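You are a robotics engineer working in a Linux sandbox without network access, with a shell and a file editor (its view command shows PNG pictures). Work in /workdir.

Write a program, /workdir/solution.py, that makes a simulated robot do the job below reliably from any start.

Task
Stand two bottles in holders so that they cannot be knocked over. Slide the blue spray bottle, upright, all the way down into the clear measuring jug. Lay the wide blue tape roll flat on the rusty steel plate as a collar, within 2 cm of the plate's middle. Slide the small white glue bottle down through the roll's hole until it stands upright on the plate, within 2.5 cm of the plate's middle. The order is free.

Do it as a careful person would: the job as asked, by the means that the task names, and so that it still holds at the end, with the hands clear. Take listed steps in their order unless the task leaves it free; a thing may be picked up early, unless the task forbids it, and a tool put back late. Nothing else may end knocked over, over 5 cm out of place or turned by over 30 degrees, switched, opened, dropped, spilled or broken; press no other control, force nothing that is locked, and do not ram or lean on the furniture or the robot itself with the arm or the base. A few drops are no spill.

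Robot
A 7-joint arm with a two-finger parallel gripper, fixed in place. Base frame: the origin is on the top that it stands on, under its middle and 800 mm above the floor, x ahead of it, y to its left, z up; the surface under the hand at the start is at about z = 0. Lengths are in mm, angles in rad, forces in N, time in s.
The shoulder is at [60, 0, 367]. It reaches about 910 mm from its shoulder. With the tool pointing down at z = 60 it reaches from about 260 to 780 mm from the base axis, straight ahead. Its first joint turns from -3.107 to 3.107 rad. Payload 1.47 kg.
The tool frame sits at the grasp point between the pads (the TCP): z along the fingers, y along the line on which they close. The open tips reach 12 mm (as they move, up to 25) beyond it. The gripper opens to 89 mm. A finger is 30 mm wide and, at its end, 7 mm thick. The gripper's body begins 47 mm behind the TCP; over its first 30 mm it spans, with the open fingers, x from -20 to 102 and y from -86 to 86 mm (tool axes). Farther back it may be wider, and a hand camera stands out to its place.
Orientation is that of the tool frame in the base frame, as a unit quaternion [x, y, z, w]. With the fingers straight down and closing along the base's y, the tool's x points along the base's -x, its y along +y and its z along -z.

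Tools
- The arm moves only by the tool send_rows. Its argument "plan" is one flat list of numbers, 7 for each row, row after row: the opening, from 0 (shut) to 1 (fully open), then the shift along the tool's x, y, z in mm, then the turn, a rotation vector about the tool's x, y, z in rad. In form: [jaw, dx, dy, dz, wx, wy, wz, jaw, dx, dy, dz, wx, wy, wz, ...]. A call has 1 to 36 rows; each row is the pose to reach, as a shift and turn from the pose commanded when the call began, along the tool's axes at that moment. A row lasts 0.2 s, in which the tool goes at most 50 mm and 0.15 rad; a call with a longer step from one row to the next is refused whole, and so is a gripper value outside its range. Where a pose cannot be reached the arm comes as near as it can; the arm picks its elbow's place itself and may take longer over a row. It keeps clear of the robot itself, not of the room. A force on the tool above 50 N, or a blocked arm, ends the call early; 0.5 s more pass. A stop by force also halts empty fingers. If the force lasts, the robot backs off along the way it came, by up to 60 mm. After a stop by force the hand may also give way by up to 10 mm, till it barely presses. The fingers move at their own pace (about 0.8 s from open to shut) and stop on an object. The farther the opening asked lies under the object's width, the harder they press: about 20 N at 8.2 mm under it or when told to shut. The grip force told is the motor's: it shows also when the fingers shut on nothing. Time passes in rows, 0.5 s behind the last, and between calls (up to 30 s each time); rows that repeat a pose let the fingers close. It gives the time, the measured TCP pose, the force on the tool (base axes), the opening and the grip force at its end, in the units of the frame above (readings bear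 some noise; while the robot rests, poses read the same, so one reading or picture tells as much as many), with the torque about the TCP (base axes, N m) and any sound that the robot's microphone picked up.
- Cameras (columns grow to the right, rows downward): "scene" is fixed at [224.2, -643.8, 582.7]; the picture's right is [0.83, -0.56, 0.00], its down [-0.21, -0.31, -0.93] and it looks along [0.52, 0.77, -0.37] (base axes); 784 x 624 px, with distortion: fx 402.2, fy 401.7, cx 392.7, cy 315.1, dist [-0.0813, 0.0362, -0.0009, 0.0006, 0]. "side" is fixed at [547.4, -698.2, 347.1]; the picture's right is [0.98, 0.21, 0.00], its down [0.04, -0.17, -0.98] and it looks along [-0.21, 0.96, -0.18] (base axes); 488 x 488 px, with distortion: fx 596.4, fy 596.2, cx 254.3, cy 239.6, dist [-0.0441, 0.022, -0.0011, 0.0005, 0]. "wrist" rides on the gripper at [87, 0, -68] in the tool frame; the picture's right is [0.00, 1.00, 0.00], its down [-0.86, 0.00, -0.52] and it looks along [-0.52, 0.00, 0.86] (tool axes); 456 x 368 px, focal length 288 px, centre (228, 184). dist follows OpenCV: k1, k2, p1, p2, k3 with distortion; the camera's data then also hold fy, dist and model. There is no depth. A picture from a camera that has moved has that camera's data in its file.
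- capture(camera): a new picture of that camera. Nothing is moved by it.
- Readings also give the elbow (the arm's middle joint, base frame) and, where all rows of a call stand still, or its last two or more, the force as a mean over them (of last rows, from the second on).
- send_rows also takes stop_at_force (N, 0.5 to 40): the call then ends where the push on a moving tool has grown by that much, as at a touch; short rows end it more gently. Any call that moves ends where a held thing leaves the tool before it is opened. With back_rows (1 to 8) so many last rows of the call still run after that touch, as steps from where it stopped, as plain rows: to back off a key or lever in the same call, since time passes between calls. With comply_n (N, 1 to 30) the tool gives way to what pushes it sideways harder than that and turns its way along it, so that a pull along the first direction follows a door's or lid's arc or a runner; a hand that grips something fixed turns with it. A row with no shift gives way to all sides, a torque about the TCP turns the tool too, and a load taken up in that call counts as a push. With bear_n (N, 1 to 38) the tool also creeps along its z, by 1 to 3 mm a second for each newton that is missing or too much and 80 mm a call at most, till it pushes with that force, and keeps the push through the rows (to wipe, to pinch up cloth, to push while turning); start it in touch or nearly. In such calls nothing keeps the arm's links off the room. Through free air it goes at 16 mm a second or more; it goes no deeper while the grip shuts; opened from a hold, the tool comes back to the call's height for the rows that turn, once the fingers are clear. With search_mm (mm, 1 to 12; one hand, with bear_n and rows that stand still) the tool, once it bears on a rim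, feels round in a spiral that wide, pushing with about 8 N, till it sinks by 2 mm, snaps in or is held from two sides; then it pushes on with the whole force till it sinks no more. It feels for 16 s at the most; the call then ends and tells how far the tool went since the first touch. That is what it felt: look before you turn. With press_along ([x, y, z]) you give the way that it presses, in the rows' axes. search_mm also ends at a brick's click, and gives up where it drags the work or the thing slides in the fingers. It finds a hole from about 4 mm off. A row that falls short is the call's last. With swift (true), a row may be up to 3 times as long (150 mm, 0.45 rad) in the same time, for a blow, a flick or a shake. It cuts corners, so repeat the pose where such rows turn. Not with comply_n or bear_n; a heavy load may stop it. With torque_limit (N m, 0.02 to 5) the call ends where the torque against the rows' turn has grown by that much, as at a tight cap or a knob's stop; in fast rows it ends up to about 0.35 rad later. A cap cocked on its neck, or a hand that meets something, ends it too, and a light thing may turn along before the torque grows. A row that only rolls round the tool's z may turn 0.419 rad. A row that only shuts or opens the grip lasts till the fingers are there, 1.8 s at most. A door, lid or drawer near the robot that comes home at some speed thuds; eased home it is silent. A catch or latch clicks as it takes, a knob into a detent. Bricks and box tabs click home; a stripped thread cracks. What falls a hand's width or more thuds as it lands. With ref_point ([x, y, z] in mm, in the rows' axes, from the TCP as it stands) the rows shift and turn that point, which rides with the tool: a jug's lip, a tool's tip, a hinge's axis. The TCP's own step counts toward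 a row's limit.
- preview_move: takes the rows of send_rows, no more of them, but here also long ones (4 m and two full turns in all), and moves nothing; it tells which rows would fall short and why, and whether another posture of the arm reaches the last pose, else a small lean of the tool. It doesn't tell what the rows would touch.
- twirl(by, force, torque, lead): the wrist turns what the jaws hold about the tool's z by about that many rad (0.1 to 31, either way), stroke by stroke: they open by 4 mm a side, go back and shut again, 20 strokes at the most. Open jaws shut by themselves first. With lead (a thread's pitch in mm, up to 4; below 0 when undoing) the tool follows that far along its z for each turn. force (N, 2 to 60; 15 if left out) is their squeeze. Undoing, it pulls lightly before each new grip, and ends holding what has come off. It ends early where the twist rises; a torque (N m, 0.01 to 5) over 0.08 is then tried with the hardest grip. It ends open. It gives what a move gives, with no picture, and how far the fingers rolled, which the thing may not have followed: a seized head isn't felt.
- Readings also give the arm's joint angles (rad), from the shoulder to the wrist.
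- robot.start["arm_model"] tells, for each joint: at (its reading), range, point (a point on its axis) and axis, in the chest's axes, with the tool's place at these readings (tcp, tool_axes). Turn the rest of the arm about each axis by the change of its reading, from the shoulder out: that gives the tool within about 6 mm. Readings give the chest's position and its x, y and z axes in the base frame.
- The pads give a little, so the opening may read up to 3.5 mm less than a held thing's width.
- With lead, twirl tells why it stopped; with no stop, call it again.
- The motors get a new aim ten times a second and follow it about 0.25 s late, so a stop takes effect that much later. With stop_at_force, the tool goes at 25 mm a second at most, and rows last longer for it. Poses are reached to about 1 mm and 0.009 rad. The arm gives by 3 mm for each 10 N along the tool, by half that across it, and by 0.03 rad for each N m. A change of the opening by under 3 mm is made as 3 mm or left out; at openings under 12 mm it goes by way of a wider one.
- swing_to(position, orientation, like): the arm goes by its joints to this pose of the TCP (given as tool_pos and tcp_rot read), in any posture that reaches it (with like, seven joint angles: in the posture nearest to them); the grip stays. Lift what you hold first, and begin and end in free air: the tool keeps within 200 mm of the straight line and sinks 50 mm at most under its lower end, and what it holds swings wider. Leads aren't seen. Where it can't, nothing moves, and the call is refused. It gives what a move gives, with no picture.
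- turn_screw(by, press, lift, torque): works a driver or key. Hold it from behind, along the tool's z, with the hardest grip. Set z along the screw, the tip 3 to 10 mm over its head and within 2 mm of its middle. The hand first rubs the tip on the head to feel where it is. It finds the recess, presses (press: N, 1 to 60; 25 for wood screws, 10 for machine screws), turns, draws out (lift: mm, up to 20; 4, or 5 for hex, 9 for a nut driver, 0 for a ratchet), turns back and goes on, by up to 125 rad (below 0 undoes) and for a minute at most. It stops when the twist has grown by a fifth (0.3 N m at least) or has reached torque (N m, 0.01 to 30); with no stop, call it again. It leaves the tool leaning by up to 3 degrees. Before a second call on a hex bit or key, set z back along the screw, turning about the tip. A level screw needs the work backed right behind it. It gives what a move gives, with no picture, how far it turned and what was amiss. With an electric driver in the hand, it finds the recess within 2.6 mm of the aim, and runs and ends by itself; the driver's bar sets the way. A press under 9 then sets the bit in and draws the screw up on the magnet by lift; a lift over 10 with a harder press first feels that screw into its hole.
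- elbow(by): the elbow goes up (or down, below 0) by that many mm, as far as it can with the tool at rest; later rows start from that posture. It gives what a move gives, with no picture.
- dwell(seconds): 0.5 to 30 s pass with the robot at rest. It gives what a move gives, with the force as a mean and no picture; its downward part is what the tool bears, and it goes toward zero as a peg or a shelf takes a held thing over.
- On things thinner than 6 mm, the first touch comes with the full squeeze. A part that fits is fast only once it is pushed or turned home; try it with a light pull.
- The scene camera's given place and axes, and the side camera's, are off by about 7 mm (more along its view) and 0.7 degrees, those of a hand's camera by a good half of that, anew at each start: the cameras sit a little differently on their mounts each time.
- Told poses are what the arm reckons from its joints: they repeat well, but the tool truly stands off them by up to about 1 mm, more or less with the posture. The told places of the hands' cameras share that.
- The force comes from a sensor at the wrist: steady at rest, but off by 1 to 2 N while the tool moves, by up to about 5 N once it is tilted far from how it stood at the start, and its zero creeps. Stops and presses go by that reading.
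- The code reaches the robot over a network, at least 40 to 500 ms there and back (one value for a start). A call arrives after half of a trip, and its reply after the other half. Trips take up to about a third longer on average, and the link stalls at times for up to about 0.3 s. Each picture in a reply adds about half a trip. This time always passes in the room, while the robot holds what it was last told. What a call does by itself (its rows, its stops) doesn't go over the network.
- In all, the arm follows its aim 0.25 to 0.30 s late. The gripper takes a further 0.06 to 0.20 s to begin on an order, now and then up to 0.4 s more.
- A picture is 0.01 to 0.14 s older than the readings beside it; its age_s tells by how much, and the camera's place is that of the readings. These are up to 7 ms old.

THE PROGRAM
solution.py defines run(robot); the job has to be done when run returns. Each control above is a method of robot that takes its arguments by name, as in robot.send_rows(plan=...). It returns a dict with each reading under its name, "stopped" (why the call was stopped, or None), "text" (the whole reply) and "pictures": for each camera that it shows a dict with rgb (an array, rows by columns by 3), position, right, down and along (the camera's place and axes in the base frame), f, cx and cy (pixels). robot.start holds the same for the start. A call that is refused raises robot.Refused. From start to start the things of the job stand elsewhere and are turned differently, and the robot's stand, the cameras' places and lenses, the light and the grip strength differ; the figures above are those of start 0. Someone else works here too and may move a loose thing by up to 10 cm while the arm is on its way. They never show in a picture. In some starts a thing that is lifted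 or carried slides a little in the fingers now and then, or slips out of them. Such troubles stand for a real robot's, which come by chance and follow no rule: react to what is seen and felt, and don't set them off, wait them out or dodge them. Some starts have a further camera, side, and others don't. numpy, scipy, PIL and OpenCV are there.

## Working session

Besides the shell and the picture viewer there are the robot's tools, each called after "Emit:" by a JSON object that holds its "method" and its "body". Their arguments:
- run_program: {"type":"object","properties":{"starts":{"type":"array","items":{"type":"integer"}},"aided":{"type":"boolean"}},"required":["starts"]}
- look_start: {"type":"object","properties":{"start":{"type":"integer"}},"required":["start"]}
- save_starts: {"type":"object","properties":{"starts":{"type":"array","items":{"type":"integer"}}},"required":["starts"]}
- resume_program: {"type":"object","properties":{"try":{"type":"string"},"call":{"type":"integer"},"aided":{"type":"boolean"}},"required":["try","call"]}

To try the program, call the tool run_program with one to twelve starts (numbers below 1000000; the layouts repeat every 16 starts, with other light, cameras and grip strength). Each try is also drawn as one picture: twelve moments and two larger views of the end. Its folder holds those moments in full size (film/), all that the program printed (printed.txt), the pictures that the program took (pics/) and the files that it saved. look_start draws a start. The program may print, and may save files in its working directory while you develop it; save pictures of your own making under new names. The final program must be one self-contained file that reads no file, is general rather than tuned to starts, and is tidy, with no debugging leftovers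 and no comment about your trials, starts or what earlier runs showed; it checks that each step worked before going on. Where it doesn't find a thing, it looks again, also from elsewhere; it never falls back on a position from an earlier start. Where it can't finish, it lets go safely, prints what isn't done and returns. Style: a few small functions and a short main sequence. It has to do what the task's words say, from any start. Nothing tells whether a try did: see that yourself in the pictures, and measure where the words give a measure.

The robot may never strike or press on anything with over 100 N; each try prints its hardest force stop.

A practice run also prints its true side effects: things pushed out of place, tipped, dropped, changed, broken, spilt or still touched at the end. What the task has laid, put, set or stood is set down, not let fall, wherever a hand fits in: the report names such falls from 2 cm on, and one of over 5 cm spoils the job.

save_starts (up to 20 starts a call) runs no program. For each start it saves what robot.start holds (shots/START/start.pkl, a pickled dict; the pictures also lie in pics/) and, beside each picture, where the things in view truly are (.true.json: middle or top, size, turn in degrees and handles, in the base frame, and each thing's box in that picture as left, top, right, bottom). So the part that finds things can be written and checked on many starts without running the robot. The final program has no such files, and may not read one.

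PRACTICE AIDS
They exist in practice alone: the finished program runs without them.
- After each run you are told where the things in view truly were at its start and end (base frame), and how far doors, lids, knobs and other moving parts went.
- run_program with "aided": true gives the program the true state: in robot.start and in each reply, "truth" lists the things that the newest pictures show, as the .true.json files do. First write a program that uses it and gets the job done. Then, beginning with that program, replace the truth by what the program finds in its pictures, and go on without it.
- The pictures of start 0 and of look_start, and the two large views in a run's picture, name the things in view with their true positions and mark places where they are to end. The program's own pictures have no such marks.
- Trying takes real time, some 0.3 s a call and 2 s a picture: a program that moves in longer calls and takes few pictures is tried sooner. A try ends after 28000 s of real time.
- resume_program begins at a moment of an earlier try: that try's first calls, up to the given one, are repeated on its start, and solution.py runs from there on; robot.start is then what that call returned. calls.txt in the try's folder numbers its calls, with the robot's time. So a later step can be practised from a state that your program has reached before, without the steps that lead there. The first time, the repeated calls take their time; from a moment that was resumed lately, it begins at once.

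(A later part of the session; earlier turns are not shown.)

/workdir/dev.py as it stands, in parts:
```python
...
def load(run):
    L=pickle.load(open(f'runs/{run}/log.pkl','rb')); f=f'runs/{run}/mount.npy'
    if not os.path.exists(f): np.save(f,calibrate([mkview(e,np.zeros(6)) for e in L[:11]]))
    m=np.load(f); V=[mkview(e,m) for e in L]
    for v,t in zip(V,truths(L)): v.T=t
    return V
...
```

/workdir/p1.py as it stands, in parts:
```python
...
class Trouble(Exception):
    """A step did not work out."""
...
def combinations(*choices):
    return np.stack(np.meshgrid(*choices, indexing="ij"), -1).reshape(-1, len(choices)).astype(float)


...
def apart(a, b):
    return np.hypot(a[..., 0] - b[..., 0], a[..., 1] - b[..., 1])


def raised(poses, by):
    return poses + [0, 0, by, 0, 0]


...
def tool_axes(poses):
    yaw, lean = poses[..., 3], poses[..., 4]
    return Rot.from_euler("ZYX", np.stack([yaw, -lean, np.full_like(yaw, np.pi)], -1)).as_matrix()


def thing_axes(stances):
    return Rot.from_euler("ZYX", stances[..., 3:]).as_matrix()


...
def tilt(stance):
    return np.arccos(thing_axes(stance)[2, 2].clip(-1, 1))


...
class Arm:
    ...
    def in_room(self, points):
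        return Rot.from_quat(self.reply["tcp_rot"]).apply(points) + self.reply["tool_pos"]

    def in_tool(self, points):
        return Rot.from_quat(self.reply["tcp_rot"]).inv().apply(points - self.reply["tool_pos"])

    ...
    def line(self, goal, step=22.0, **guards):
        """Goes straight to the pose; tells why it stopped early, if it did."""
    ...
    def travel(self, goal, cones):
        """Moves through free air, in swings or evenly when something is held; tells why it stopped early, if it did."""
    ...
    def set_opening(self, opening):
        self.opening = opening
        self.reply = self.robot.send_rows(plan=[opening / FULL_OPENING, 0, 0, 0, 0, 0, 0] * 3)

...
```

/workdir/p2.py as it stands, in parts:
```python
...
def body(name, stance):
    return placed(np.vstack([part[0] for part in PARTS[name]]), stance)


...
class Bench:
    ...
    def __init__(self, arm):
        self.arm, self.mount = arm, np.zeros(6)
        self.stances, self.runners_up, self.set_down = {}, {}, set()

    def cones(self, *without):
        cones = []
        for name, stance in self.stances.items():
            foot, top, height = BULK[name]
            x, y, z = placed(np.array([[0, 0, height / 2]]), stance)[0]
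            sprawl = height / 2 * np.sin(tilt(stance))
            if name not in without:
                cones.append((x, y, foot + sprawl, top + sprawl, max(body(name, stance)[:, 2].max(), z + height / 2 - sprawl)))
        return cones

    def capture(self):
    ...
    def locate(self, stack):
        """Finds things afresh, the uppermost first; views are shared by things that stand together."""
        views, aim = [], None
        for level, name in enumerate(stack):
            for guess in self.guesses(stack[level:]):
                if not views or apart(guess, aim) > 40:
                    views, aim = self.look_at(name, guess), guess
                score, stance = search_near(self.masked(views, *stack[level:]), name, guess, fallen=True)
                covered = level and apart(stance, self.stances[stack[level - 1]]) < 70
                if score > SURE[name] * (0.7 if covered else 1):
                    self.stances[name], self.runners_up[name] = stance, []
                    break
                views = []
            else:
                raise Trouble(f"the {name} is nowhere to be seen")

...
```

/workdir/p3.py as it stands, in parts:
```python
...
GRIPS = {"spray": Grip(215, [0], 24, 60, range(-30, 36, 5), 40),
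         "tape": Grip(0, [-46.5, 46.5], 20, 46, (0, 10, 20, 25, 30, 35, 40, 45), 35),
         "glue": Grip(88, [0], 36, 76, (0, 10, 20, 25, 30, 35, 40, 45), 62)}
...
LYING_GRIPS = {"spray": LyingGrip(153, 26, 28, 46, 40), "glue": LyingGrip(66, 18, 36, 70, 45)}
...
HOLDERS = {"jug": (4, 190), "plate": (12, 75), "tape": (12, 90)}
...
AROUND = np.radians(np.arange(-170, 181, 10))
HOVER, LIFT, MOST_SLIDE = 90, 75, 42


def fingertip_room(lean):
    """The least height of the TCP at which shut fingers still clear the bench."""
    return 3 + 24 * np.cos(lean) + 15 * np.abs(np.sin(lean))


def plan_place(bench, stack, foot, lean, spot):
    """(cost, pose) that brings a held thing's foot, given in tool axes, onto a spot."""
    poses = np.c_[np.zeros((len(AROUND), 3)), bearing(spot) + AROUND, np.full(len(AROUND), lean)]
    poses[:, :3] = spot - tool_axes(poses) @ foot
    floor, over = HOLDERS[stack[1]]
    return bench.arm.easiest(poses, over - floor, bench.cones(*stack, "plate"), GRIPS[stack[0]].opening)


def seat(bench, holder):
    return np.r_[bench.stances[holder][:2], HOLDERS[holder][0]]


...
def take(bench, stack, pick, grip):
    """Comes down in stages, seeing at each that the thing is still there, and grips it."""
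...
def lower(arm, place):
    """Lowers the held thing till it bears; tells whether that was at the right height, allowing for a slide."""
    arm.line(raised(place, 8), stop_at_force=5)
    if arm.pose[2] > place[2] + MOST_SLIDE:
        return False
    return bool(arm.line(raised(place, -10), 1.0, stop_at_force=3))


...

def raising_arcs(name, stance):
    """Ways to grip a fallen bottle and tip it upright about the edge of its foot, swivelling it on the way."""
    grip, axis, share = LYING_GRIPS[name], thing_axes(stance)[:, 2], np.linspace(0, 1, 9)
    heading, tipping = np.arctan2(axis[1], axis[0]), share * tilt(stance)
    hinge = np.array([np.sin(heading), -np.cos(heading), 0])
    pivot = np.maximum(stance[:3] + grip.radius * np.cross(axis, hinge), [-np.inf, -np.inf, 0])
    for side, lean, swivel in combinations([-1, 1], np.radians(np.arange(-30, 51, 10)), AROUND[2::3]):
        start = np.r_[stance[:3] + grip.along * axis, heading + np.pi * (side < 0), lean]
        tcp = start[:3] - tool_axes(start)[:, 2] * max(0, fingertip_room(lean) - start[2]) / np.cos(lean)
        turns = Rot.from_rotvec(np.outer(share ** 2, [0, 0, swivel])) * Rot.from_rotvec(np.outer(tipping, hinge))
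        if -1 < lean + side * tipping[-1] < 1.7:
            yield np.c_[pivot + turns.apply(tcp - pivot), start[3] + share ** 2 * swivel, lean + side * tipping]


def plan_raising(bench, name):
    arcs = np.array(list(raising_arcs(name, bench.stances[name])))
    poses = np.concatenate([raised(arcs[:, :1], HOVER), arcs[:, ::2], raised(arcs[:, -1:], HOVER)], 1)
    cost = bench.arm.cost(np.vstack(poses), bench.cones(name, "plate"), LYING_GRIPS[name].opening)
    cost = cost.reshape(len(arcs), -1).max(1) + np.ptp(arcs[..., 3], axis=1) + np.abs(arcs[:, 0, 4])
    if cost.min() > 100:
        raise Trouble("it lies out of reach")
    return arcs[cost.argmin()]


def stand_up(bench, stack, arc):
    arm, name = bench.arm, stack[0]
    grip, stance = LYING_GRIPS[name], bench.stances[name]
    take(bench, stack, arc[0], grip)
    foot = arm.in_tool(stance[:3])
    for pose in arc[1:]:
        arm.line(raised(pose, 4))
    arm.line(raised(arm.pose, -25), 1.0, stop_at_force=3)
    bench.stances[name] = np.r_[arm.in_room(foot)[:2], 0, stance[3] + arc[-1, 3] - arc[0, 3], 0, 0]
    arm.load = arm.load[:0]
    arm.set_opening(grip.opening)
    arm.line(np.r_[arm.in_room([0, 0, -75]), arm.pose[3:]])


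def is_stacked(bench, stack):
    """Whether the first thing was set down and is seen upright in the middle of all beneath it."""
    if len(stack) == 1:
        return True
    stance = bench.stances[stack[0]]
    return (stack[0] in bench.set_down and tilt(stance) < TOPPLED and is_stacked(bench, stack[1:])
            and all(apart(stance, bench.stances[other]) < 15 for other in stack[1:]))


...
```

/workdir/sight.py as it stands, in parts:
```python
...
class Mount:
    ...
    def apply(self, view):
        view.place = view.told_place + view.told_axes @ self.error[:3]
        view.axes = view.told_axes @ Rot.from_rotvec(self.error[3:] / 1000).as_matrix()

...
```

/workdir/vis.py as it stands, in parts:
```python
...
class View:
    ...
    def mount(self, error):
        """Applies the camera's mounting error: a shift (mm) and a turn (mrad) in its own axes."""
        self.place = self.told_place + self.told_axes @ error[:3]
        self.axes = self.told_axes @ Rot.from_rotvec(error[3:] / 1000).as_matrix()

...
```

```bash
cd /workdir && ls runs | head -100; cat runs/013_start16/printed.txt; grep -v "^      " runs/013_start16/dbg.txt | grep -v "^route" | tail -60 | cut -c1-220
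```

```text
003_start0
004_start0
005_start0
006_start1
006_start4
006_start5
006_start6
006_start7
006_start8
007_start10
007_start11
007_start12
007_start13
007_start14
007_start15
007_start2
007_start21
007_start3
007_start6
007_start8
007_start9
008_start0
008_start11
008_start14
008_start5
008_start6
008_start8
009_start0
009_start1
009_start2
009_start4
010_start0
010_start1
010_start4
010_start7
011_start0
011_start1
011_start4
011_start7
012_start19
012_start24
012_start27
012_start38
012_start41
012_start42
012_start44
012_start45
013_start16
013_start17
013_start20
013_start23
spray: dropped on purpose
tape: dropped on purpose
glue: dropped on purpose
glue: the hand met something on its way down
glue: the hand met something on its way down
Not done: glue to tape (too many attempts)
search_near [49] 0.7s glue 0.56 [442.32 392.59   0.04   0.     0.     0.  ] err [-0.7  0.6  0. ]
search_near [51] 0.2s tape 0.73 [537.01 545.75  11.77  -0.59   0.02  -0.04] err [-1.   0.7 -0.2]
search_near [51] 0.2s plate 0.42 [543.49 543.63   0.     0.17   0.     0.  ] err [1.5 1.6 0. ]
plan_pick [51] 0.4s ('glue', 'tape', 'plate') [442.32 392.59  88.04   2.37   0.17]
search_near [52] 0.0s glue 0.51 [441.24 393.03   0.13   0.     0.     0.  ] err [-1.8  1.   0.1]
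has_moved [52] 0.1s glue False [-0.7  0.6  0. ]
search_near [53] 0.0s glue 0.34 [441.06 392.95   0.67   0.     0.     0.  ] err [-1.9  1.   0.7]
has_moved [53] 0.1s glue False [-0.7  0.6  0. ]
search_near [55] 0.7s glue 0.63 [520.42 518.89  31.06   1.     1.29   0.  ] err [-31.6 -48.1  20.1]
search_near [57] 0.1s tape 0.7 [537.08 546.21  12.56  -0.59   0.03  -0.03] err [-0.9  0.2  0.6]
search_near [57] 0.2s plate 0.44 [543.39 543.87   0.     0.16   0.     0.  ] err [1.4 1.9 0. ]
search_near [58] 0.1s glue 0.53 [520.28 517.21  27.17   1.02   1.3    0.  ] err [-31.7 -49.8  16.2]
has_moved [58] 0.1s glue False [-31.6 -48.1  20.1]
search_near [60] 0.7s glue 0.64 [522.76 519.63  29.25   1.02   1.25   0.  ] err [-30.2 -48.4  18.2]
search_near [60] 0.2s tape 0.71 [538.27 547.87  11.99   0.     0.01   0.01] err [-0.7  0.9 -0. ]
search_near [60] 0.2s plate 0.46 [543.34 543.69   0.     0.17   0.     0.  ] err [1.3 1.7 0. ]
search_near [61] 0.0s glue 0.61 [522.06 518.84  27.51   1.02   1.28   0.  ] err [-30.9 -49.2  16.5]
has_moved [61] 0.1s glue False [-30.2 -48.4  18.2]
search_near [62] 0.0s glue 0.48 [523.58 520.15  30.26   1.03   1.29   0.  ] err [-31.4 -49.8  19.3]
has_moved [62] 0.1s glue False [-32.2 -50.4  18.2]
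stand_up [62] 0.3s ('glue', 'tape', 'plate') [555.26 573.11  50.24   1.02   0.35] [525.33 506.53  78.18   1.55   1.6 ] [530.   539.     7.     2.13  68.  ]
search_near [64] 0.7s glue 0.55 [515.86 486.58  13.52   1.31   0.94   0.  ] err [-14.1 -52.4   6.5]
search_near [64] 0.2s tape 0.73 [522.23 515.8   14.75   0.     0.04   0.02] err [-0.8  1.8  2.7]
search_near [64] 0.2s plate 0.35 [543.28 544.16   0.     0.19   0.     0.  ] err [1.3 2.2 0. ]
search_near [65] 0.0s glue 0.52 [510.85 474.43  17.16   1.29   1.07   0.  ] err [-19.2 -64.6  10.2]
has_moved [65] 0.1s glue False [-14.1 -52.4   6.5]
search_near [66] 0.0s glue 0.28 [509.45 487.79  15.19   1.23   1.15   0.  ] err [-21.6 -52.2   8.2]
has_moved [66] 0.1s glue False [-15.1 -53.4   6.5]
stand_up [66] 0.3s ('glue', 'tape', 'plate') [529.65 538.15  52.34   1.31   0.17] [514.16 480.22  65.39   1.31   1.12] [514.   494.    -4.     1.92  58.  ]
search_near [68] 0.7s glue 0.62 [505.38 450.92  10.93   1.38   0.89   0.  ] err [ -8.6 -43.1  14.9]
search_near [68] 0.2s tape 0.74 [508.43 472.65  12.03   0.     0.04  -0.03] err [-0.6  1.6  0. ]
search_near [70] 0.3s plate 0.41 [544.04 543.68   0.     0.17   0.     0.  ] err [2.  1.7 0. ]
search_near [71] 0.0s glue 0.54 [501.99 442.57   7.87   1.36   0.99   0.  ] err [-12.  -51.4  11.9]
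has_moved [71] 0.1s glue False [ -8.6 -43.1  14.9]
search_near [72] 0.0s glue 0.62 [501.87 442.52  13.21   1.34   1.01   0.  ] err [-13.1 -52.5  17.2]
has_moved [72] 0.1s glue False [ -9.6 -44.1  14.9]
stand_up [72] 0.3s ('glue', 'tape', 'plate') [515.21 501.28  52.44   1.38   0.  ] [504.55 446.7   64.07   1.38   0.89] [509.   464.    -5.     2.01  57.  ]
search_near [74] 0.7s glue 0.49 [500.45 427.66   7.33   1.34   0.79   0.  ] err [ -8.6 -36.3  12.3]
search_near [74] 0.2s tape 0.74 [501.44 445.86   7.85   0.     0.07   0.12] err [-1.6  2.9  9.9]
search_near [76] 0.2s plate 0.46 [542.54 544.89   0.     0.18   0.     0.  ] err [0.5 2.9 0. ]
search_near [77] 0.0s glue 0.39 [496.31 422.69   2.28   1.29   0.87   0.  ] err [-12.7 -41.3   7.3]
has_moved [77] 0.1s glue False [ -8.6 -36.3  12.3]
search_near [78] 0.0s glue 0.17 [504.24 437.64   5.94   1.39   0.81   0.  ] err [ -4.8 -28.4  10.9]
has_moved [78] 0.1s glue False [ -8.6 -38.3  12.3]
stand_up [78] 0.3s ('glue', 'tape', 'plate') [511.4  473.29  53.74   1.34   0.  ] [500.11 426.24  62.16   1.34   0.79] [503.   429.    -7.     2.57  69.  ]
search_near [80] 0.7s glue 0.57 [488.54 373.06  20.71   1.32   1.42   0.  ] err [-14.5 -55.9  27.7]
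search_near [80] 0.2s tape 0.74 [496.34 405.94   0.65   0.    -0.01   0.02] err [0.3 1.9 0.7]
search_near [82] 0.2s plate 0.47 [543.26 543.57   0.     0.17   0.     0.  ] err [1.3 1.6 0. ]
search_near [83] 0.0s glue 0.42 [486.07 367.28  11.34   1.33   1.28   0.  ] err [-16.9 -61.7  18.3]
has_moved [83] 0.1s glue False [-14.5 -55.9  27.7]
search_near [85] 0.7s glue 0.67 [489.85 374.01  11.55   1.33   1.21   0.  ] err [-14.2 -56.   18.6]
search_near [85] 0.2s tape 0.74 [497.06 407.25   0.2    0.     0.    -0.  ] err [0.1 1.3 0.2]
search_near [87] 0.2s plate 0.49 [542.   544.65   0.     0.18   0.     0.  ] err [0.  2.7 0. ]
search_near [88] 0.0s glue 0.58 [488.7  371.91  13.16   1.32   1.24   0.  ] err [-15.3 -58.1  20.2]
has_moved [88] 0.1s glue False [-14.2 -56.   18.6]
search_near [89] 0.0s glue 0.37 [488.51 369.21  12.19   1.33   1.26   0.  ] err [-17.5 -62.8  19.2]
has_moved [89] 0.1s glue False [-16.2 -58.   18.6]
stand_up [89] 0.3s ('glue', 'tape', 'plate') [504.7  433.83  35.15   1.33   0.  ] [488.24 367.55  64.12   1.33   1.21] [484.   360.     0.     2.15   0.  ]
search_near [91] 1.9s spray 0.5 [613.34 130.2    3.14   0.23   0.     0.  ] err [ 0.5  1.4 -0.9]
search_near [91] 0.1s jug 0.47 [612.18 128.87   0.     0.     0.     0.  ] err [0.5 1.9 0. ]
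```

```bash
cd /workdir && mkdir -p old/v9 && cp p1.py p2.py p3.py old/v9/ && python3 - <<'EOF'
import re
p2 = open('p2.py').read()
p2 = p2.replace('''        self.stances, self.runners_up, self.set_down = {}, {}, set()
''', '''        self.stances, self.runners_up, self.homes, self.set_down = {}, {}, {}, set()
''')
p2 = p2.replace('''                    self.stances[name], self.runners_up[name] = stance, []
''', '''                    self.stances[name], self.runners_up[name] = stance, []
                    self.homes.setdefault(name, stance)
''')
p2 = p2.replace('''            sprawl = height / 2 * np.sin(tilt(stance))
            if name not in without:
                cones.append((x, y, foot + sprawl, top + sprawl, max(body(name, stance)[:, 2].max(), z + height / 2 - sprawl)))
''', '''            sprawl = height / 2 * np.sin(tilt(stance))
            highest = max(body(name, stance)[:, 2].max(), z + height / 2 - sprawl)
            if name not in without:
                cones.append((x, y, foot + sprawl, top + sprawl, highest))
''')
open('p2.py', 'w').write(p2)
p3 = open('p3.py').read()
p3 = p3.replace('raised(place, -10), 1.0', 'raised(place, -25), 1.0')
a, b = p3.index('def raising_arcs'), p3.index('def is_stacked')
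p3 = p3[:a] + '''def raising_arcs(name, stance):
    """Ways to grip a fallen bottle and tip it upright about the edge of its foot, swivelling it on the way."""
    grip, axis = LYING_GRIPS[name], thing_axes(stance)[:, 2]
    heading, tipping = np.arctan2(axis[1], axis[0]), PROGRESS * tilt(stance)
    hinge = np.array([np.sin(heading), -np.cos(heading), 0])
    pivot = np.maximum(stance[:3] + grip.radius * np.cross(axis, hinge), [-np.inf, -np.inf, 0])
    for side, lean, swivel in combinations([-1, 1], np.radians(np.arange(-30, 51, 10)), AROUND[2::3]):
        start = np.r_[stance[:3] + grip.along * axis, heading + np.pi * (side < 0), lean]
        tcp = start[:3] - tool_axes(start)[:, 2] * (fingertip_room(lean) - min(start[2], grip.radius)) / np.cos(lean)
        turns = Rot.from_rotvec(np.outer(PROGRESS ** 2, [0, 0, swivel])) * Rot.from_rotvec(np.outer(tipping, hinge))
        if -1 < lean + side * tipping[-1] < 1.7:
            yield np.c_[pivot + turns.apply(tcp - pivot), start[3] + PROGRESS ** 2 * swivel, lean + side * tipping]


def plan_raising(bench, stack):
    """The easiest such arc. A bottle that fell onto a flat holder is lifted off it and goes back to its first place."""
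    name, stance = stack[0], bench.stances[stack[0]]
    beneath = [other for other in stack[1:] if other != "jug" and apart(stance, bench.stances[other]) < 110]
    arcs = np.array(list(raising_arcs(name, stance)))
    arcs[:, 1:, 2] += 55 if beneath else 4
    if beneath:
        arcs[..., :2] += np.outer(PROGRESS, bench.homes[name][:2] - stance[:2])
    poses = np.concatenate([raised(arcs[:, :1], HOVER), arcs[:, ::2], raised(arcs[:, -1:], HOVER)], 1)
    cost = bench.arm.cost(np.vstack(poses), bench.cones(name, "plate", *beneath), LYING_GRIPS[name].opening)
    cost = cost.reshape(len(arcs), -1).max(1) + np.ptp(arcs[..., 3], axis=1) + np.abs(arcs[:, 0, 4])
    if cost.min() > 100:
        raise Trouble("it lies out of reach")
    return arcs[cost.argmin()]


def stand_up(bench, stack, arc):
    arm, name = bench.arm, stack[0]
    grip, stance = LYING_GRIPS[name], bench.stances[name]
    take(bench, stack, arc[0], grip)
    foot = arm.in_tool(stance[:3])
    for pose in arc[1:]:
        arm.line(pose)
    arm.line(raised(arm.pose, -25 - arm.in_room(foot)[2]), 1.0, stop_at_force=3)
    bench.stances[name] = np.r_[arm.in_room(foot)[:2], 0, stance[3] + arc[-1, 3] - arc[0, 3], 0, 0]
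    arm.load = arm.load[:0]
    arm.set_opening(grip.opening)
    arm.line(np.r_[arm.in_room([0, 0, -75]), arm.pose[3:]])


''' + p3[b:]
p3 = p3.replace('plan_raising(bench, name)', 'plan_raising(bench, stack)')
p3 = p3.replace('''HOVER, LIFT, MOST_SLIDE = 90, 75, 42
''', '''PROGRESS = np.r_[0, np.linspace(0, 1, 10)]
HOVER, LIFT, MOST_SLIDE = 90, 75, 42
''')
open('p3.py', 'w').write(p3)
EOF
cat > drop2.py <<'EOF'

# ======== development: lets the first delivery of the glue end in a drop over the roll's rim
STACKS = STACKS[1:]
_deliver, DROPPED = deliver, {"tape"}
def deliver(bench, stack, foot):
    arm, (name, holder) = bench.arm, stack[:2]
    if name in DROPPED: return _deliver(bench, stack, foot)
    rng = np.random.default_rng(int(abs(bench.mount[3]) * 1e4) + len(name))
    place = plan_place(bench, stack, foot, arm.pose[4], seat(bench, holder))[1]
    back = arm.in_room(foot)[:2] - seat(bench, holder)[:2]
    place[:2] += back / np.linalg.norm(back) * rng.choice([28, 33, 38, 62, 68, 74])
    arm.travel(raised(place, HOLDERS[holder][1] - HOLDERS[holder][0]), bench.cones(name))
    DROPPED.add(name); arm.load = arm.load[:0]; arm.set_opening(GRIPS[name].opening)
    raise Trouble("dropped on purpose")
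EOF
cat p1.py p2.py p3.py drop2.py dbg.py > solution.py && python3 -c "import solution"; grep -n "plan_raising\|raising_arcs" *.py | grep -v solution.py
```

```text
c7.py:10:        arcs=np.array(list(raising_arcs(name,stance))); poses=np.concatenate([raised(arcs[:,:1],HOVER),arcs[:,::2],raised(arcs[:,-1:],HOVER)],1)
p3.py:141:def raising_arcs(name, stance):
p3.py:155:def plan_raising(bench, stack):
p3.py:159:    arcs = np.array(list(raising_arcs(name, stance)))
p3.py:202:            step, plan = stand_up, plan_raising(bench, stack)
snap1.py:698:def raising_arcs(name, stance):
snap1.py:716:                     for arc in raising_arcs(name, stance)), key=lambda plan: plan[0])
```

Emit:
{"method": "run_program", "body": {"starts": [16,20,17,23,19,24], "aided": true}}

```text
start 16: the program ran to its end; ended at 355 s after 213 calls; force stops 0; side effects: white bottle was dropped, not set down; glue bottle was let fall 5 cm into its place; picture: runs/014_start16/film.png
truly, at the start (base frame, mm): spray bottle middle [315.0, 193.0, 112.0], turned 27.0 degrees; measuring jug middle [614.0, 112.0, 73.0], turned -85.0 degrees; masking tape middle [486.0, 291.0, 13.0], turned -53.0 degrees; steel plate middle [542.0, 542.0, 6.0], turned -170.0 degrees; glue bottle middle [443.0, 392.0, 62.0], turned 155.0 degrees; spray bottle trigger middle [287.0, 179.0, 180.0], turned to -0.0 degrees (shut 0.0, open 20.0); rubber stamp middle [453.0, -71.0, 39.0], turned -157.0 degrees; lot card middle [385.0, 39.0, 1.0], turned -118.0 degrees; tape measure middle [530.0, -177.0, 33.0], turned -115.0 degrees; ink pad middle [297.0, -113.0, 8.0], turned -135.0 degrees; bolt middle [385.0, -187.0, 9.0], turned -130.0 degrees; motorcycle battery middle [417.0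, -276.0, 61.0], turned -135.0 degrees; bolt middle [301.0, -258.0, 9.0], turned -165.0 degrees; yellow charging connector middle [614.0, -274.0, 17.0], turned -135.0 degrees
truly, at the end (base frame, mm): spray bottle middle [315.0, 193.0, 112.0], turned 27.0 degrees; measuring jug middle [614.0, 112.0, 73.0], turned -85.0 degrees; masking tape middle [541.0, 545.0, 25.0], turned -155.0 degrees; steel plate middle [542.0, 542.0, 6.0], turned -170.0 degrees; glue bottle middle [540.0, 546.0, 74.0], turned 69.0 degrees; pail handle middle [776.0, 524.0, 223.0], turned to -0.0 degrees (shut 0.0, open 237.0); spray bottle trigger middle [287.0, 179.0, 180.0], turned to -0.0 degrees (shut 0.0, open 20.0)
truly, parts that move: spray bottle trigger turns from 0 (shut) to 20 (open) degrees: -0 at the start, -0 to -0 on the way, -0 at the end; pail handle turns from 0 (shut) to 237 (open) degrees: -0 at the start, -0 to -0 on the way, -0 at the end
glue: dropped on purpose
glue: the hand met something on its way down
Done.

start 20: the program ran to its end; ended at 377 s after 208 calls; force stops 0; side effects: none; picture: runs/014_start20/film.png
truly, at the start (base frame, mm): spray bottle middle [218.0, 179.0, 112.0], turned -152.0 degrees; measuring jug middle [675.0, 99.0, 73.0], turned -70.0 degrees; masking tape middle [808.0, 361.0, 13.0], turned -7.0 degrees; steel plate middle [649.0, 573.0, 6.0], turned -46.0 degrees; glue bottle middle [469.0, 564.0, 62.0], turned 140.0 degrees; spray bottle trigger middle [245.0, 194.0, 180.0], turned to -0.0 degrees (shut 0.0, open 20.0); lot card middle [385.0, 110.0, 1.0], turned -118.0 degrees
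truly, at the end (base frame, mm): spray bottle middle [218.0, 179.0, 112.0], turned -152.0 degrees; measuring jug middle [675.0, 99.0, 73.0], turned -70.0 degrees; masking tape middle [649.0, 572.0, 25.0], turned 5.0 degrees; steel plate middle [649.0, 573.0, 6.0], turned -46.0 degrees; glue bottle middle [650.0, 571.0, 74.0], turned -2.0 degrees; pail handle middle [776.0, 595.0, 223.0], turned to -0.0 degrees (shut 0.0, open 237.0)
truly, parts that move: spray bottle trigger turns from 0 (shut) to 20 (open) degrees: -0 at the start, -0 to -0 on the way, -0 at the end; pail handle turns from 0 (shut) to 237 (open) degrees: -0 at the start, -0 to -0 on the way, -0 at the end; front green latch turns from 0 (shut) to 180 (open) degrees: -0 at the start, -0 to -0 on the way, -0 at the end
glue: dropped on purpose
Done.

start 17: the program ran to its end; ended at 227 s after 144 calls; force stops 0; side effects: white bottle tipped; white bottle was dropped, not set down; picture: runs/014_start17/film.png
truly, at the start (base frame, mm): spray bottle middle [246.0, 149.0, 112.0], turned -9.0 degrees; measuring jug middle [648.0, 34.0, 73.0], turned -79.0 degrees; masking tape middle [821.0, 203.0, 13.0], turned 11.0 degrees; steel plate middle [596.0, 441.0, 6.0], turned 113.0 degrees; glue bottle middle [327.0, 233.0, 62.0], turned -125.0 degrees; tape measure middle [530.0, -177.0, 33.0], turned -115.0 degrees; rubber stamp middle [453.0, -71.0, 39.0], turned -157.0 degrees; motorcycle battery middle [417.0, -276.0, 61.0], turned -135.0 degrees; bolt middle [385.0, -187.0, 9.0], turned -130.0 degrees; yellow charging connector middle [614.0, -274.0, 17.0], turned -135.0 degrees; bolt middle [301.0, -258.0, 9.0], turned -165.0 degrees; lot card middle [385.0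, 39.0, 1.0], turned -118.0 degrees; ink pad middle [297.0, -113.0, 8.0], turned -135.0 degrees; charging lead middle [688.0, -378.0, 5.0]; sanding block middle [513.0, -456.0, 15.0], turned -85.0 degrees; spray bottle trigger middle [216.0, 154.0, 180.0], turned to -0.0 degrees (shut 0.0, open 20.0)
truly, at the end (base frame, mm): spray bottle middle [246.0, 149.0, 112.0], turned -9.0 degrees; measuring jug middle [648.0, 34.0, 73.0], turned -79.0 degrees; masking tape middle [598.0, 442.0, 25.0], turned 20.0 degrees; steel plate middle [596.0, 441.0, 6.0], turned 113.0 degrees; glue bottle middle [712.0, 520.0, 18.0], turned -53.0 degrees; pail handle middle [776.0, 524.0, 223.0], turned to -0.0 degrees (shut 0.0, open 237.0); perforated steel strip middle [927.0, 500.0, 227.0], turned -137.0 degrees; spray bottle trigger middle [216.0, 154.0, 180.0], turned to -0.0 degrees (shut 0.0, open 20.0); red pail middle [901.0, 585.0, 180.0], turned -135.0 degrees
truly, parts that move: spray bottle trigger turns from 0 (shut) to 20 (open) degrees: -0 at the start, -0 to -0 on the way, -0 at the end; pail handle turns from 0 (shut) to 237 (open) degrees: -0 at the start, -0 to -0 on the way, -0 at the end; front green latch turns from 0 (shut) to 180 (open) degrees: -0 at the start, -0 to -0 on the way, -0 at the end
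glue: dropped on purpose
Not done: glue to tape (it lies out of reach)

start 23: the program ran to its end; ended at 350 s after 211 calls; force stops 0; side effects: white bottle tipped; white bottle on the floor; white bottle was dropped, not set down; picture: runs/014_start23/film.png
truly, at the start (base frame, mm): spray bottle middle [351.0, 308.0, 112.0], turned -155.0 degrees; measuring jug middle [620.0, 41.0, 73.0], turned 133.0 degrees; masking tape middle [672.0, 321.0, 13.0], turned -1.0 degrees; steel plate middle [588.0, 648.0, 6.0], turned 41.0 degrees; glue bottle middle [336.0, 467.0, 62.0], turned 42.0 degrees; spray bottle trigger middle [379.0, 321.0, 180.0], turned to -0.0 degrees (shut 0.0, open 20.0); lot card middle [421.0, 74.0, 1.0], turned -118.0 degrees
truly, at the end (base frame, mm): spray bottle middle [351.0, 308.0, 112.0], turned -155.0 degrees; measuring jug middle [620.0, 41.0, 73.0], turned 133.0 degrees; masking tape middle [588.0, 647.0, 25.0], turned -85.0 degrees; steel plate middle [588.0, 648.0, 6.0], turned 41.0 degrees; glue bottle middle [922.0, 975.0, -782.0], turned -119.0 degrees; pail handle middle [811.0, 559.0, 223.0], turned to -0.0 degrees (shut 0.0, open 237.0); spray bottle trigger middle [379.0, 321.0, 180.0], turned to -0.0 degrees (shut 0.0, open 20.0); perforated steel strip middle [962.0, 535.0, 227.0], turned -137.0 degrees; red pail middle [936.0, 620.0, 180.0], turned -135.0 degrees; bit brace middle [985.0, 620.0, 163.0], turned -13.0 degrees; flat file middle [1038.0, 566.0, 198.0], turned -137.0 degrees
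truly, parts that move: spray bottle trigger turns from 0 (shut) to 20 (open) degrees: -0 at the start, -0 to -0 on the way, -0 at the end; pail handle turns from 0 (shut) to 237 (open) degrees: -0 at the start, -0 to -0 on the way, -0 at the end; charger power key slides from 0 (shut) to 2 (open) mm: -0 at the start, -0 to -0 on the way, -0 at the end; charger fan turns from 0 (shut) to 360 (open) degrees: -0 at the start, -0 to -0 on the way, -0 at the end; shop scale tare button slides from 0 (shut) to 2 (open) mm: -0 at the start, -0 to -0 on the way, -0 at the end; charge needle turns from 0 (shut) to 100 (open) degrees: 0 at the start, 0 to 0 on the way, 0 at the end; front green latch turns from 0 (shut) to 180 (open) degrees: -0 at the start, -0 to -0 on the way, -0 at the end
glue: dropped on purpose
Not done: glue to tape (the glue is nowhere to be seen)

start 19: the program ran to its end; ended at 369 s after 244 calls; force stops 0; side effects: glue bottle was let fall 4 cm into its place; picture: runs/014_start19/film.png
truly, at the start (base frame, mm): spray bottle middle [272.0, 137.0, 112.0], turned -72.0 degrees; measuring jug middle [434.0, 91.0, 73.0], turned -139.0 degrees; masking tape middle [799.0, 188.0, 13.0], turned 166.0 degrees; steel plate middle [474.0, 356.0, 6.0], turned -144.0 degrees; glue bottle middle [385.0, 422.0, 62.0], turned 40.0 degrees; rubber stamp middle [382.0, -141.0, 39.0], turned -157.0 degrees; tape measure middle [459.0, -247.0, 33.0], turned -115.0 degrees; spray bottle trigger middle [262.0, 166.0, 180.0], turned to -0.0 degrees (shut 0.0, open 20.0); lot card middle [315.0, -32.0, 1.0], turned -118.0 degrees; bolt middle [315.0, -258.0, 9.0], turned -130.0 degrees; motorcycle battery middle [347.0, -346.0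, 61.0], turned -135.0 degrees; ink pad middle [226.0, -184.0, 8.0], turned -135.0 degrees; yellow charging connector middle [543.0, -345.0, 17.0], turned -135.0 degrees; bolt middle [230.0, -329.0, 9.0], turned -165.0 degrees
truly, at the end (base frame, mm): spray bottle middle [272.0, 137.0, 112.0], turned -72.0 degrees; measuring jug middle [434.0, 91.0, 73.0], turned -139.0 degrees; masking tape middle [474.0, 356.0, 25.0], turned -87.0 degrees; steel plate middle [474.0, 356.0, 6.0], turned -144.0 degrees; glue bottle middle [471.0, 356.0, 74.0], turned 85.0 degrees; pail handle middle [705.0, 453.0, 223.0], turned to -0.0 degrees (shut 0.0, open 237.0); spray bottle trigger middle [262.0, 166.0, 180.0], turned to -0.0 degrees (shut 0.0, open 20.0); perforated steel strip middle [856.0, 429.0, 227.0], turned -137.0 degrees; red pail middle [830.0, 514.0, 180.0], turned -135.0 degrees
truly, parts that move: spray bottle trigger turns from 0 (shut) to 20 (open) degrees: -0 at the start, -0 to -0 on the way, -0 at the end; pail handle turns from 0 (shut) to 237 (open) degrees: -0 at the start, -0 to -0 on the way, -0 at the end; front green latch turns from 0 (shut) to 180 (open) degrees: -0 at the start, -0 to -0 on the way, -0 at the end
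tape: it has been moved
glue: it slipped out of the fingers
glue: dropped on purpose
Done.

start 24: the program ran to its end; ended at 379 s after 253 calls; force stops 0; side effects: none; picture: runs/014_start24/film.png
truly, at the start (base frame, mm): spray bottle middle [406.0, 484.0, 112.0], turned -64.0 degrees; measuring jug middle [236.0, 241.0, 73.0], turned 60.0 degrees; masking tape middle [466.0, 179.0, 13.0], turned -15.0 degrees; steel plate middle [734.0, 115.0, 6.0], turned 125.0 degrees; glue bottle middle [412.0, 352.0, 62.0], turned 169.0 degrees; lot card middle [39.0, 392.0, 1.0], turned 152.0 degrees; rubber stamp middle [-71.0, 325.0, 39.0], turned 113.0 degrees; spray bottle trigger middle [393.0, 512.0, 180.0], turned to -0.0 degrees (shut 0.0, open 20.0); ink pad middle [-113.0, 481.0, 8.0], turned 135.0 degrees; tape measure middle [-177.0, 248.0, 33.0], turned 155.0 degrees; bolt middle [-187.0, 392.0, 9.0], turned 140.0 degrees; motorcycle battery middle [-276.0, 361.0, 61.0], turned 135.0 degrees
truly, at the end (base frame, mm): spray bottle middle [405.0, 483.0, 112.0], turned -67.0 degrees; measuring jug middle [236.0, 241.0, 73.0], turned 60.0 degrees; masking tape middle [735.0, 116.0, 25.0], turned 85.0 degrees; steel plate middle [734.0, 115.0, 6.0], turned 125.0 degrees; glue bottle middle [736.0, 114.0, 74.0], turned -161.0 degrees; pail handle middle [491.0, -13.0, 223.0], turned to -0.0 degrees (shut 0.0, open 237.0); red pail middle [557.0, -135.0, 180.0], turned 137.0 degrees; spray bottle trigger middle [393.0, 511.0, 180.0], turned to -0.0 degrees (shut 0.0, open 20.0); bit brace middle [558.0, -184.0, 162.0], turned -102.0 degrees; perforated steel strip middle [475.0, -171.0, 226.0], turned 132.0 degrees
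truly, parts that move: spray bottle trigger turns from 0 (shut) to 20 (open) degrees: -0 at the start, -0 to -0 on the way, -0 at the end; pail handle turns from 0 (shut) to 237 (open) degrees: -0 at the start, -0 to -0 on the way, -0 at the end; front green latch turns from 0 (shut) to 180 (open) degrees: -0 at the start, -0 to -0 on the way, -0 at the end
glue: dropped on purpose
Done.
```

```bash
cd /workdir && for s in 16 20 19 24 17; do echo "=== $s"; grep -v "^      " runs/014_start$s/dbg.txt | grep -v "^route" | grep -v "has_moved\|tape 0\|plate 0" | tail -22 | cut -c1-200; done
```

```text
=== 16
survey [10] 34.4s [ 2.   -1.32 -2.97 -0.95  1.12 -7.95] {'pail': '', 'tape': array([0.6, 1.2, 0.1]), 'spray': array([-1. ,  0.4,  0.1]), 'glue': array([-0.7,  1.4,  0. ]), 'plate': array([0.6, 3. , 0.
plan_pick [14] 0.7s ('tape', 'plate') [531.58 295.48  27.03   1.65   0.  ]
foot_of_held_roll [17] 0.0s [ 2.54 -1.22 -0.01] err [1.7 1.5 3.5]
foot_of_held_roll [19] 0.0s [ 0.38 -0.07 -0.  ] err [1.6 0.2 4. ]
lower [20] 0.0s True [ 0.16  0.6   3.57 -0.    0.  ]
plan_pick [22] 0.7s ('tape', 'plate') [520.99 516.33  42.1   -0.92   0.  ]
foot_of_held_roll [25] 0.0s [1.44 1.15 0.01] err [ 2.1 -0.4  4.3]
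lower [26] 0.0s True [ 0.98  1.46  3.47 -0.   -0.01]
search_near [30] 0.7s glue 0.57 [442.14 392.75   0.03   0.     0.     0.  ] err [-0.9  0.7  0. ]
plan_pick [32] 0.3s ('glue', 'tape', 'plate') [442.14 392.75  88.03   2.37   0.17]
search_near [33] 0.0s glue 0.52 [441.07 393.43   0.04   0.     0.     0.  ] err [-1.9  1.4  0. ]
search_near [34] 0.0s glue 0.36 [441.41 393.09   0.51   0.     0.     0.  ] err [-1.6  1.1  0.5]
search_near [36] 0.7s glue 0.46 [516.69 512.33  14.6   -1.52   0.     0.  ] err [ -1.3  -0.7 -22.4]
plan_pick [36] 0.4s ('glue', 'tape', 'plate') [516.69 512.33 102.6    0.84   0.17]
search_near [37] 0.0s glue 0.41 [516.72 512.6   31.86  -1.52   0.     0.  ] err [-1.3 -0.4 -5.1]
search_near [39] 0.7s glue 0.69 [518.47 513.56  30.62  -1.52   0.     0.  ] err [ 0.5  0.6 -6.4]
plan_pick [41] 0.4s ('glue', 'tape', 'plate') [518.47 513.56 118.62   0.84   0.17]
search_near [42] 0.0s glue 0.52 [517.9  513.81  33.11  -1.52   0.     0.  ] err [-0.1  0.8 -3.9]
search_near [43] 0.0s glue 0.25 [474.84 386.91   2.57   0.     0.     0.  ] err [ -43.2 -126.1  -34.4]
lower [44] 0.0s True [ 0.31 -0.26 -6.28  0.    0.  ]
search_near [47] 0.8s glue 0.76 [540.28 547.47   7.75  -1.51   0.     0.  ] err [ 0.3  1.5 -4.2]
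=== 20
survey [10] 35.4s [ 2.32 -3.03  0.72  2.21 -1.57  4.79] {'pail': '', 'tape': array([1. , 2. , 0.3]), 'spray': array([0.9, 1. , 0. ]), 'glue': array([-1.3,  0.4,  2.3]), 'plate': array([-2. ,  2.1,  0.
plan_pick [14] 0.7s ('tape', 'plate') [796.87 316.98  32.27  -0.25   0.7 ]
foot_of_held_roll [17] 0.0s [ 5.47 -0.11  4.55] err [0.1 1.9 2.2]
lower [18] 0.0s True [ 0.36  0.3   1.65  0.   -0.  ]
search_near [22] 0.7s glue 0.65 [468.85 564.81   0.09   0.     0.     0.  ] err [-0.2  0.8  0.1]
plan_pick [24] 0.3s ('glue', 'tape', 'plate') [468.85 564.81  88.09  -0.45   0.52]
search_near [25] 0.0s glue 0.45 [470.61 564.18   0.91   0.     0.     0.  ] err [1.6 0.2 0.9]
search_near [26] 0.0s glue 0.31 [469.7  564.26   0.35   0.     0.     0.  ] err [0.7 0.3 0.4]
search_near [28] 0.7s glue 0.64 [541.36 525.87  18.57   3.12   1.6    0.  ] err [62.4 -0.1 24.6]
search_near [31] 0.1s glue 0.59 [542.4  525.31  19.8    3.11   1.6    0.  ] err [63.4 -0.7 25.8]
search_near [32] 0.1s glue 0.64 [544.4  525.51  16.25   3.12   1.6    0.  ] err [65.4 -0.5 22.2]
stand_up [32] 0.3s ('glue', 'tape', 'plate') [463.59 527.45  31.03   6.26   0.7 ] [541.14 493.52  82.03   4.69  -0.9 ] [541.   509.     0.    -1.12   0.  ]
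search_near [34] 0.7s glue 0.69 [541.31 510.1    0.02   0.     0.     0.  ] err [0.3 1.1 0. ]
plan_pick [36] 0.4s ('glue', 'tape', 'plate') [541.31 510.1   88.02  -0.23   0.52]
search_near [37] 0.0s glue 0.48 [542.47 509.37   0.22   0.     0.     0.  ] err [1.5 0.4 0.2]
search_near [38] 0.0s glue 0.21 [541.25 509.26   1.05   0.     0.     0.  ] err [0.2 0.3 1.1]
lower [39] 0.0s True [ 1.2  -0.47  4.12 -0.    0.  ]
search_near [42] 0.8s glue 0.73 [651.22 572.38   5.67   0.     0.     0.  ] err [ 1.2  1.4 -6.3]
=== 19
plan_pick [14] 0.7s ('tape', 'plate') [778.   148.22  30.96  -0.45   0.17]
plan_pick [19] 0.7s ('tape', 'plate') [819.47  54.71  31.96  -0.04   0.35]
foot_of_held_roll [22] 0.0s [5.38 0.55 2.  ] err [-0.8 -0.2  8.5]
lower [23] 0.0s True [ 0.95 -0.13  6.   -0.01 -0.  ]
search_near [27] 0.7s glue 0.52 [383.04 423.27   0.33   0.     0.     0.  ] err [-2.   1.3  0.3]
plan_pick [29] 0.4s ('glue', 'tape', 'plate') [383.04 423.27  88.33  -0.13   0.  ]
search_near [30] 0.0s glue 0.38 [384.3  423.26   0.06   0.     0.     0.  ] err [-0.7  1.3  0.1]
search_near [31] 0.0s glue 0.24 [272.5  385.95   2.62   0.     0.     0.  ] err [-112.5  -36.1    2.6]
search_near [33] 0.6s glue 0.49 [410.44 404.89   0.01   0.45   0.     0.  ] err [-1.6  1.9  0. ]
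plan_pick [35] 0.3s ('glue', 'tape', 'plate') [410.44 404.89  88.01  -0.54   0.  ]
search_near [36] 0.0s glue 0.33 [412.56 404.42   0.18   0.45   0.     0.  ] err [0.6 1.4 0.2]
search_near [37] 0.0s glue 0.23 [289.13 457.55   4.24   0.     0.     0.  ] err [-122.9   54.6    4.2]
search_near [39] 0.7s glue 0.63 [526.09 305.74  15.72   5.59   1.71   0.  ] err [-41.9  34.7  18.7]
search_near [40] 0.1s glue 0.59 [517.75 312.08  17.25   5.62   1.64   0.  ] err [-50.2  41.1  20.2]
search_near [41] 0.0s glue 0.45 [514.61 314.96  18.65   5.61   1.68   0.  ] err [-53.4  44.   21.6]
stand_up [41] 0.3s ('glue', 'tape', 'plate') [579.64 261.68  29.24  -0.69  -0.17] [351.34 449.36 122.18  -0.69   1.53] [369.  434.    0.    2.6   0. ]
search_near [43] 0.7s glue 0.57 [366.62 434.99   0.16   0.     0.     0.  ] err [-2.4  1.   0.2]
plan_pick [45] 0.4s ('glue', 'tape', 'plate') [366.62 434.99  88.16   1.83   0.  ]
search_near [46] 0.0s glue 0.49 [366.18 435.64   0.01   0.     0.     0.  ] err [-2.8  1.6  0. ]
search_near [47] 0.0s glue 0.31 [366.35 436.8   14.87   0.     0.     0.  ] err [-2.6  2.8 14.9]
lower [48] 0.0s True [ 0.5  -0.06  0.26  0.   -0.  ]
search_near [51] 0.7s glue 0.72 [468.46 357.14   8.6   -1.11   0.     0.  ] err [-2.5  1.1 -3.4]
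=== 24
survey [10] 33.8s [-0.29 -3.06  5.01  4.27  8.58  0.22] {'pail': array([-0.3,  1.2,  0. ]), 'tape': array([0.6, 0.8, 0.4]), 'spray': array([0.6, 1.9, 0. ]), 'glue': array([0.3, 1.6, 0. ]), 'plate': ar
plan_pick [14] 0.6s ('tape', 'plate') [492.38 217.81  30.7    2.51   0.35]
foot_of_held_roll [17] 0.0s [4.57 3.12 1.68] err [ 0.2 -1.1  0.4]
lower [18] 0.0s True [ 0.09  0.02  0.12 -0.    0.  ]
search_near [22] 0.6s glue 0.6 [411.65 353.17   0.01   0.     0.     0.  ] err [-0.4  1.2  0. ]
plan_pick [24] 0.3s ('glue', 'tape', 'plate') [411.65 353.17  88.01   2.01   0.79]
search_near [25] 0.0s glue 0.51 [411.07 353.21   1.29   0.     0.     0.  ] err [-0.9  1.2  1.3]
search_near [26] 0.0s glue 0.66 [411.35 352.93   0.     0.     0.     0.  ] err [-0.7  0.9  0. ]
search_near [28] 0.7s glue 0.66 [662.28 198.42  20.22   2.03   1.62   0.  ] err [ 28.3 -54.6  26.2]
search_near [31] 0.1s glue 0.69 [661.9  194.66  13.99   2.02   1.59   0.  ] err [ 27.9 -58.3  20. ]
search_near [32] 0.0s glue 0.37 [660.84 187.16  20.49   1.99   1.66   0.  ] err [ 26.8 -65.8  26.5]
stand_up [32] 0.3s ('glue', 'tape', 'plate') [629.43 265.07  31.28   2.03  -0.52] [635.29 215.89  79.86  -0.59   1.1 ] [651.   206.     0.    -2.64   0.  ]
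search_near [34] 0.7s glue 0.62 [651.27 207.94   0.01   0.     0.     0.  ] err [0.3 1.9 0. ]
plan_pick [36] 0.4s ('glue', 'tape', 'plate') [651.27 207.94  88.01  -1.23   0.44]
search_near [37] 0.0s glue 0.47 [651.95 204.15   0.01   0.     0.     0.  ] err [ 0.9 -1.8  0. ]
search_near [38] 0.0s glue 0.23 [696.97 117.87   5.85   0.     0.     0.  ] err [ 46.  -88.1   5.8]
lower [39] 0.0s True [ 0.06 -0.31  0.21 -0.    0.01]
search_near [42] 0.7s glue 0.76 [737.4  112.98   4.59   0.     0.     0.  ] err [ 1.4 -1.  -7.4]
=== 17
survey [10] 35.5s [-1.9   1.32 -0.59 -4.59  0.91 -1.76] {'pail': '', 'tape': array([0.8, 3.6, 0. ]), 'spray': array([-2.,  2.,  0.]), 'glue': array([-1.4,  2.6,  0. ]), 'plate': array([-0.2,  3.8,  0.
plan_pick [14] 0.7s ('tape', 'plate') [793.71 242.67  30.77   0.61   0.35]
foot_of_held_roll [17] 0.1s [ 4.48 -5.28  1.62] err [-0.9  2.4  1.1]
lower [18] 0.0s True [0.43 0.01 0.29 0.   0.01]
search_near [22] 0.7s glue 0.62 [325.49 235.23   0.02   0.     0.     0.  ] err [-1.5  2.2  0. ]
plan_pick [24] 0.4s ('glue', 'tape', 'plate') [325.49 235.23  88.02  -1.72   0.79]
search_near [25] 0.0s glue 0.57 [327.64 233.07   1.05   0.     0.     0.  ] err [0.6 0.1 1. ]
search_near [26] 0.0s glue 0.57 [328.19 232.85   0.23   0.     0.     0.  ] err [ 1.2 -0.2  0.2]
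search_near [28] 0.6s glue 0.68 [663.2  483.85  15.74   0.66   1.62   0.  ] err [-48.8 -36.2  18.7]
```

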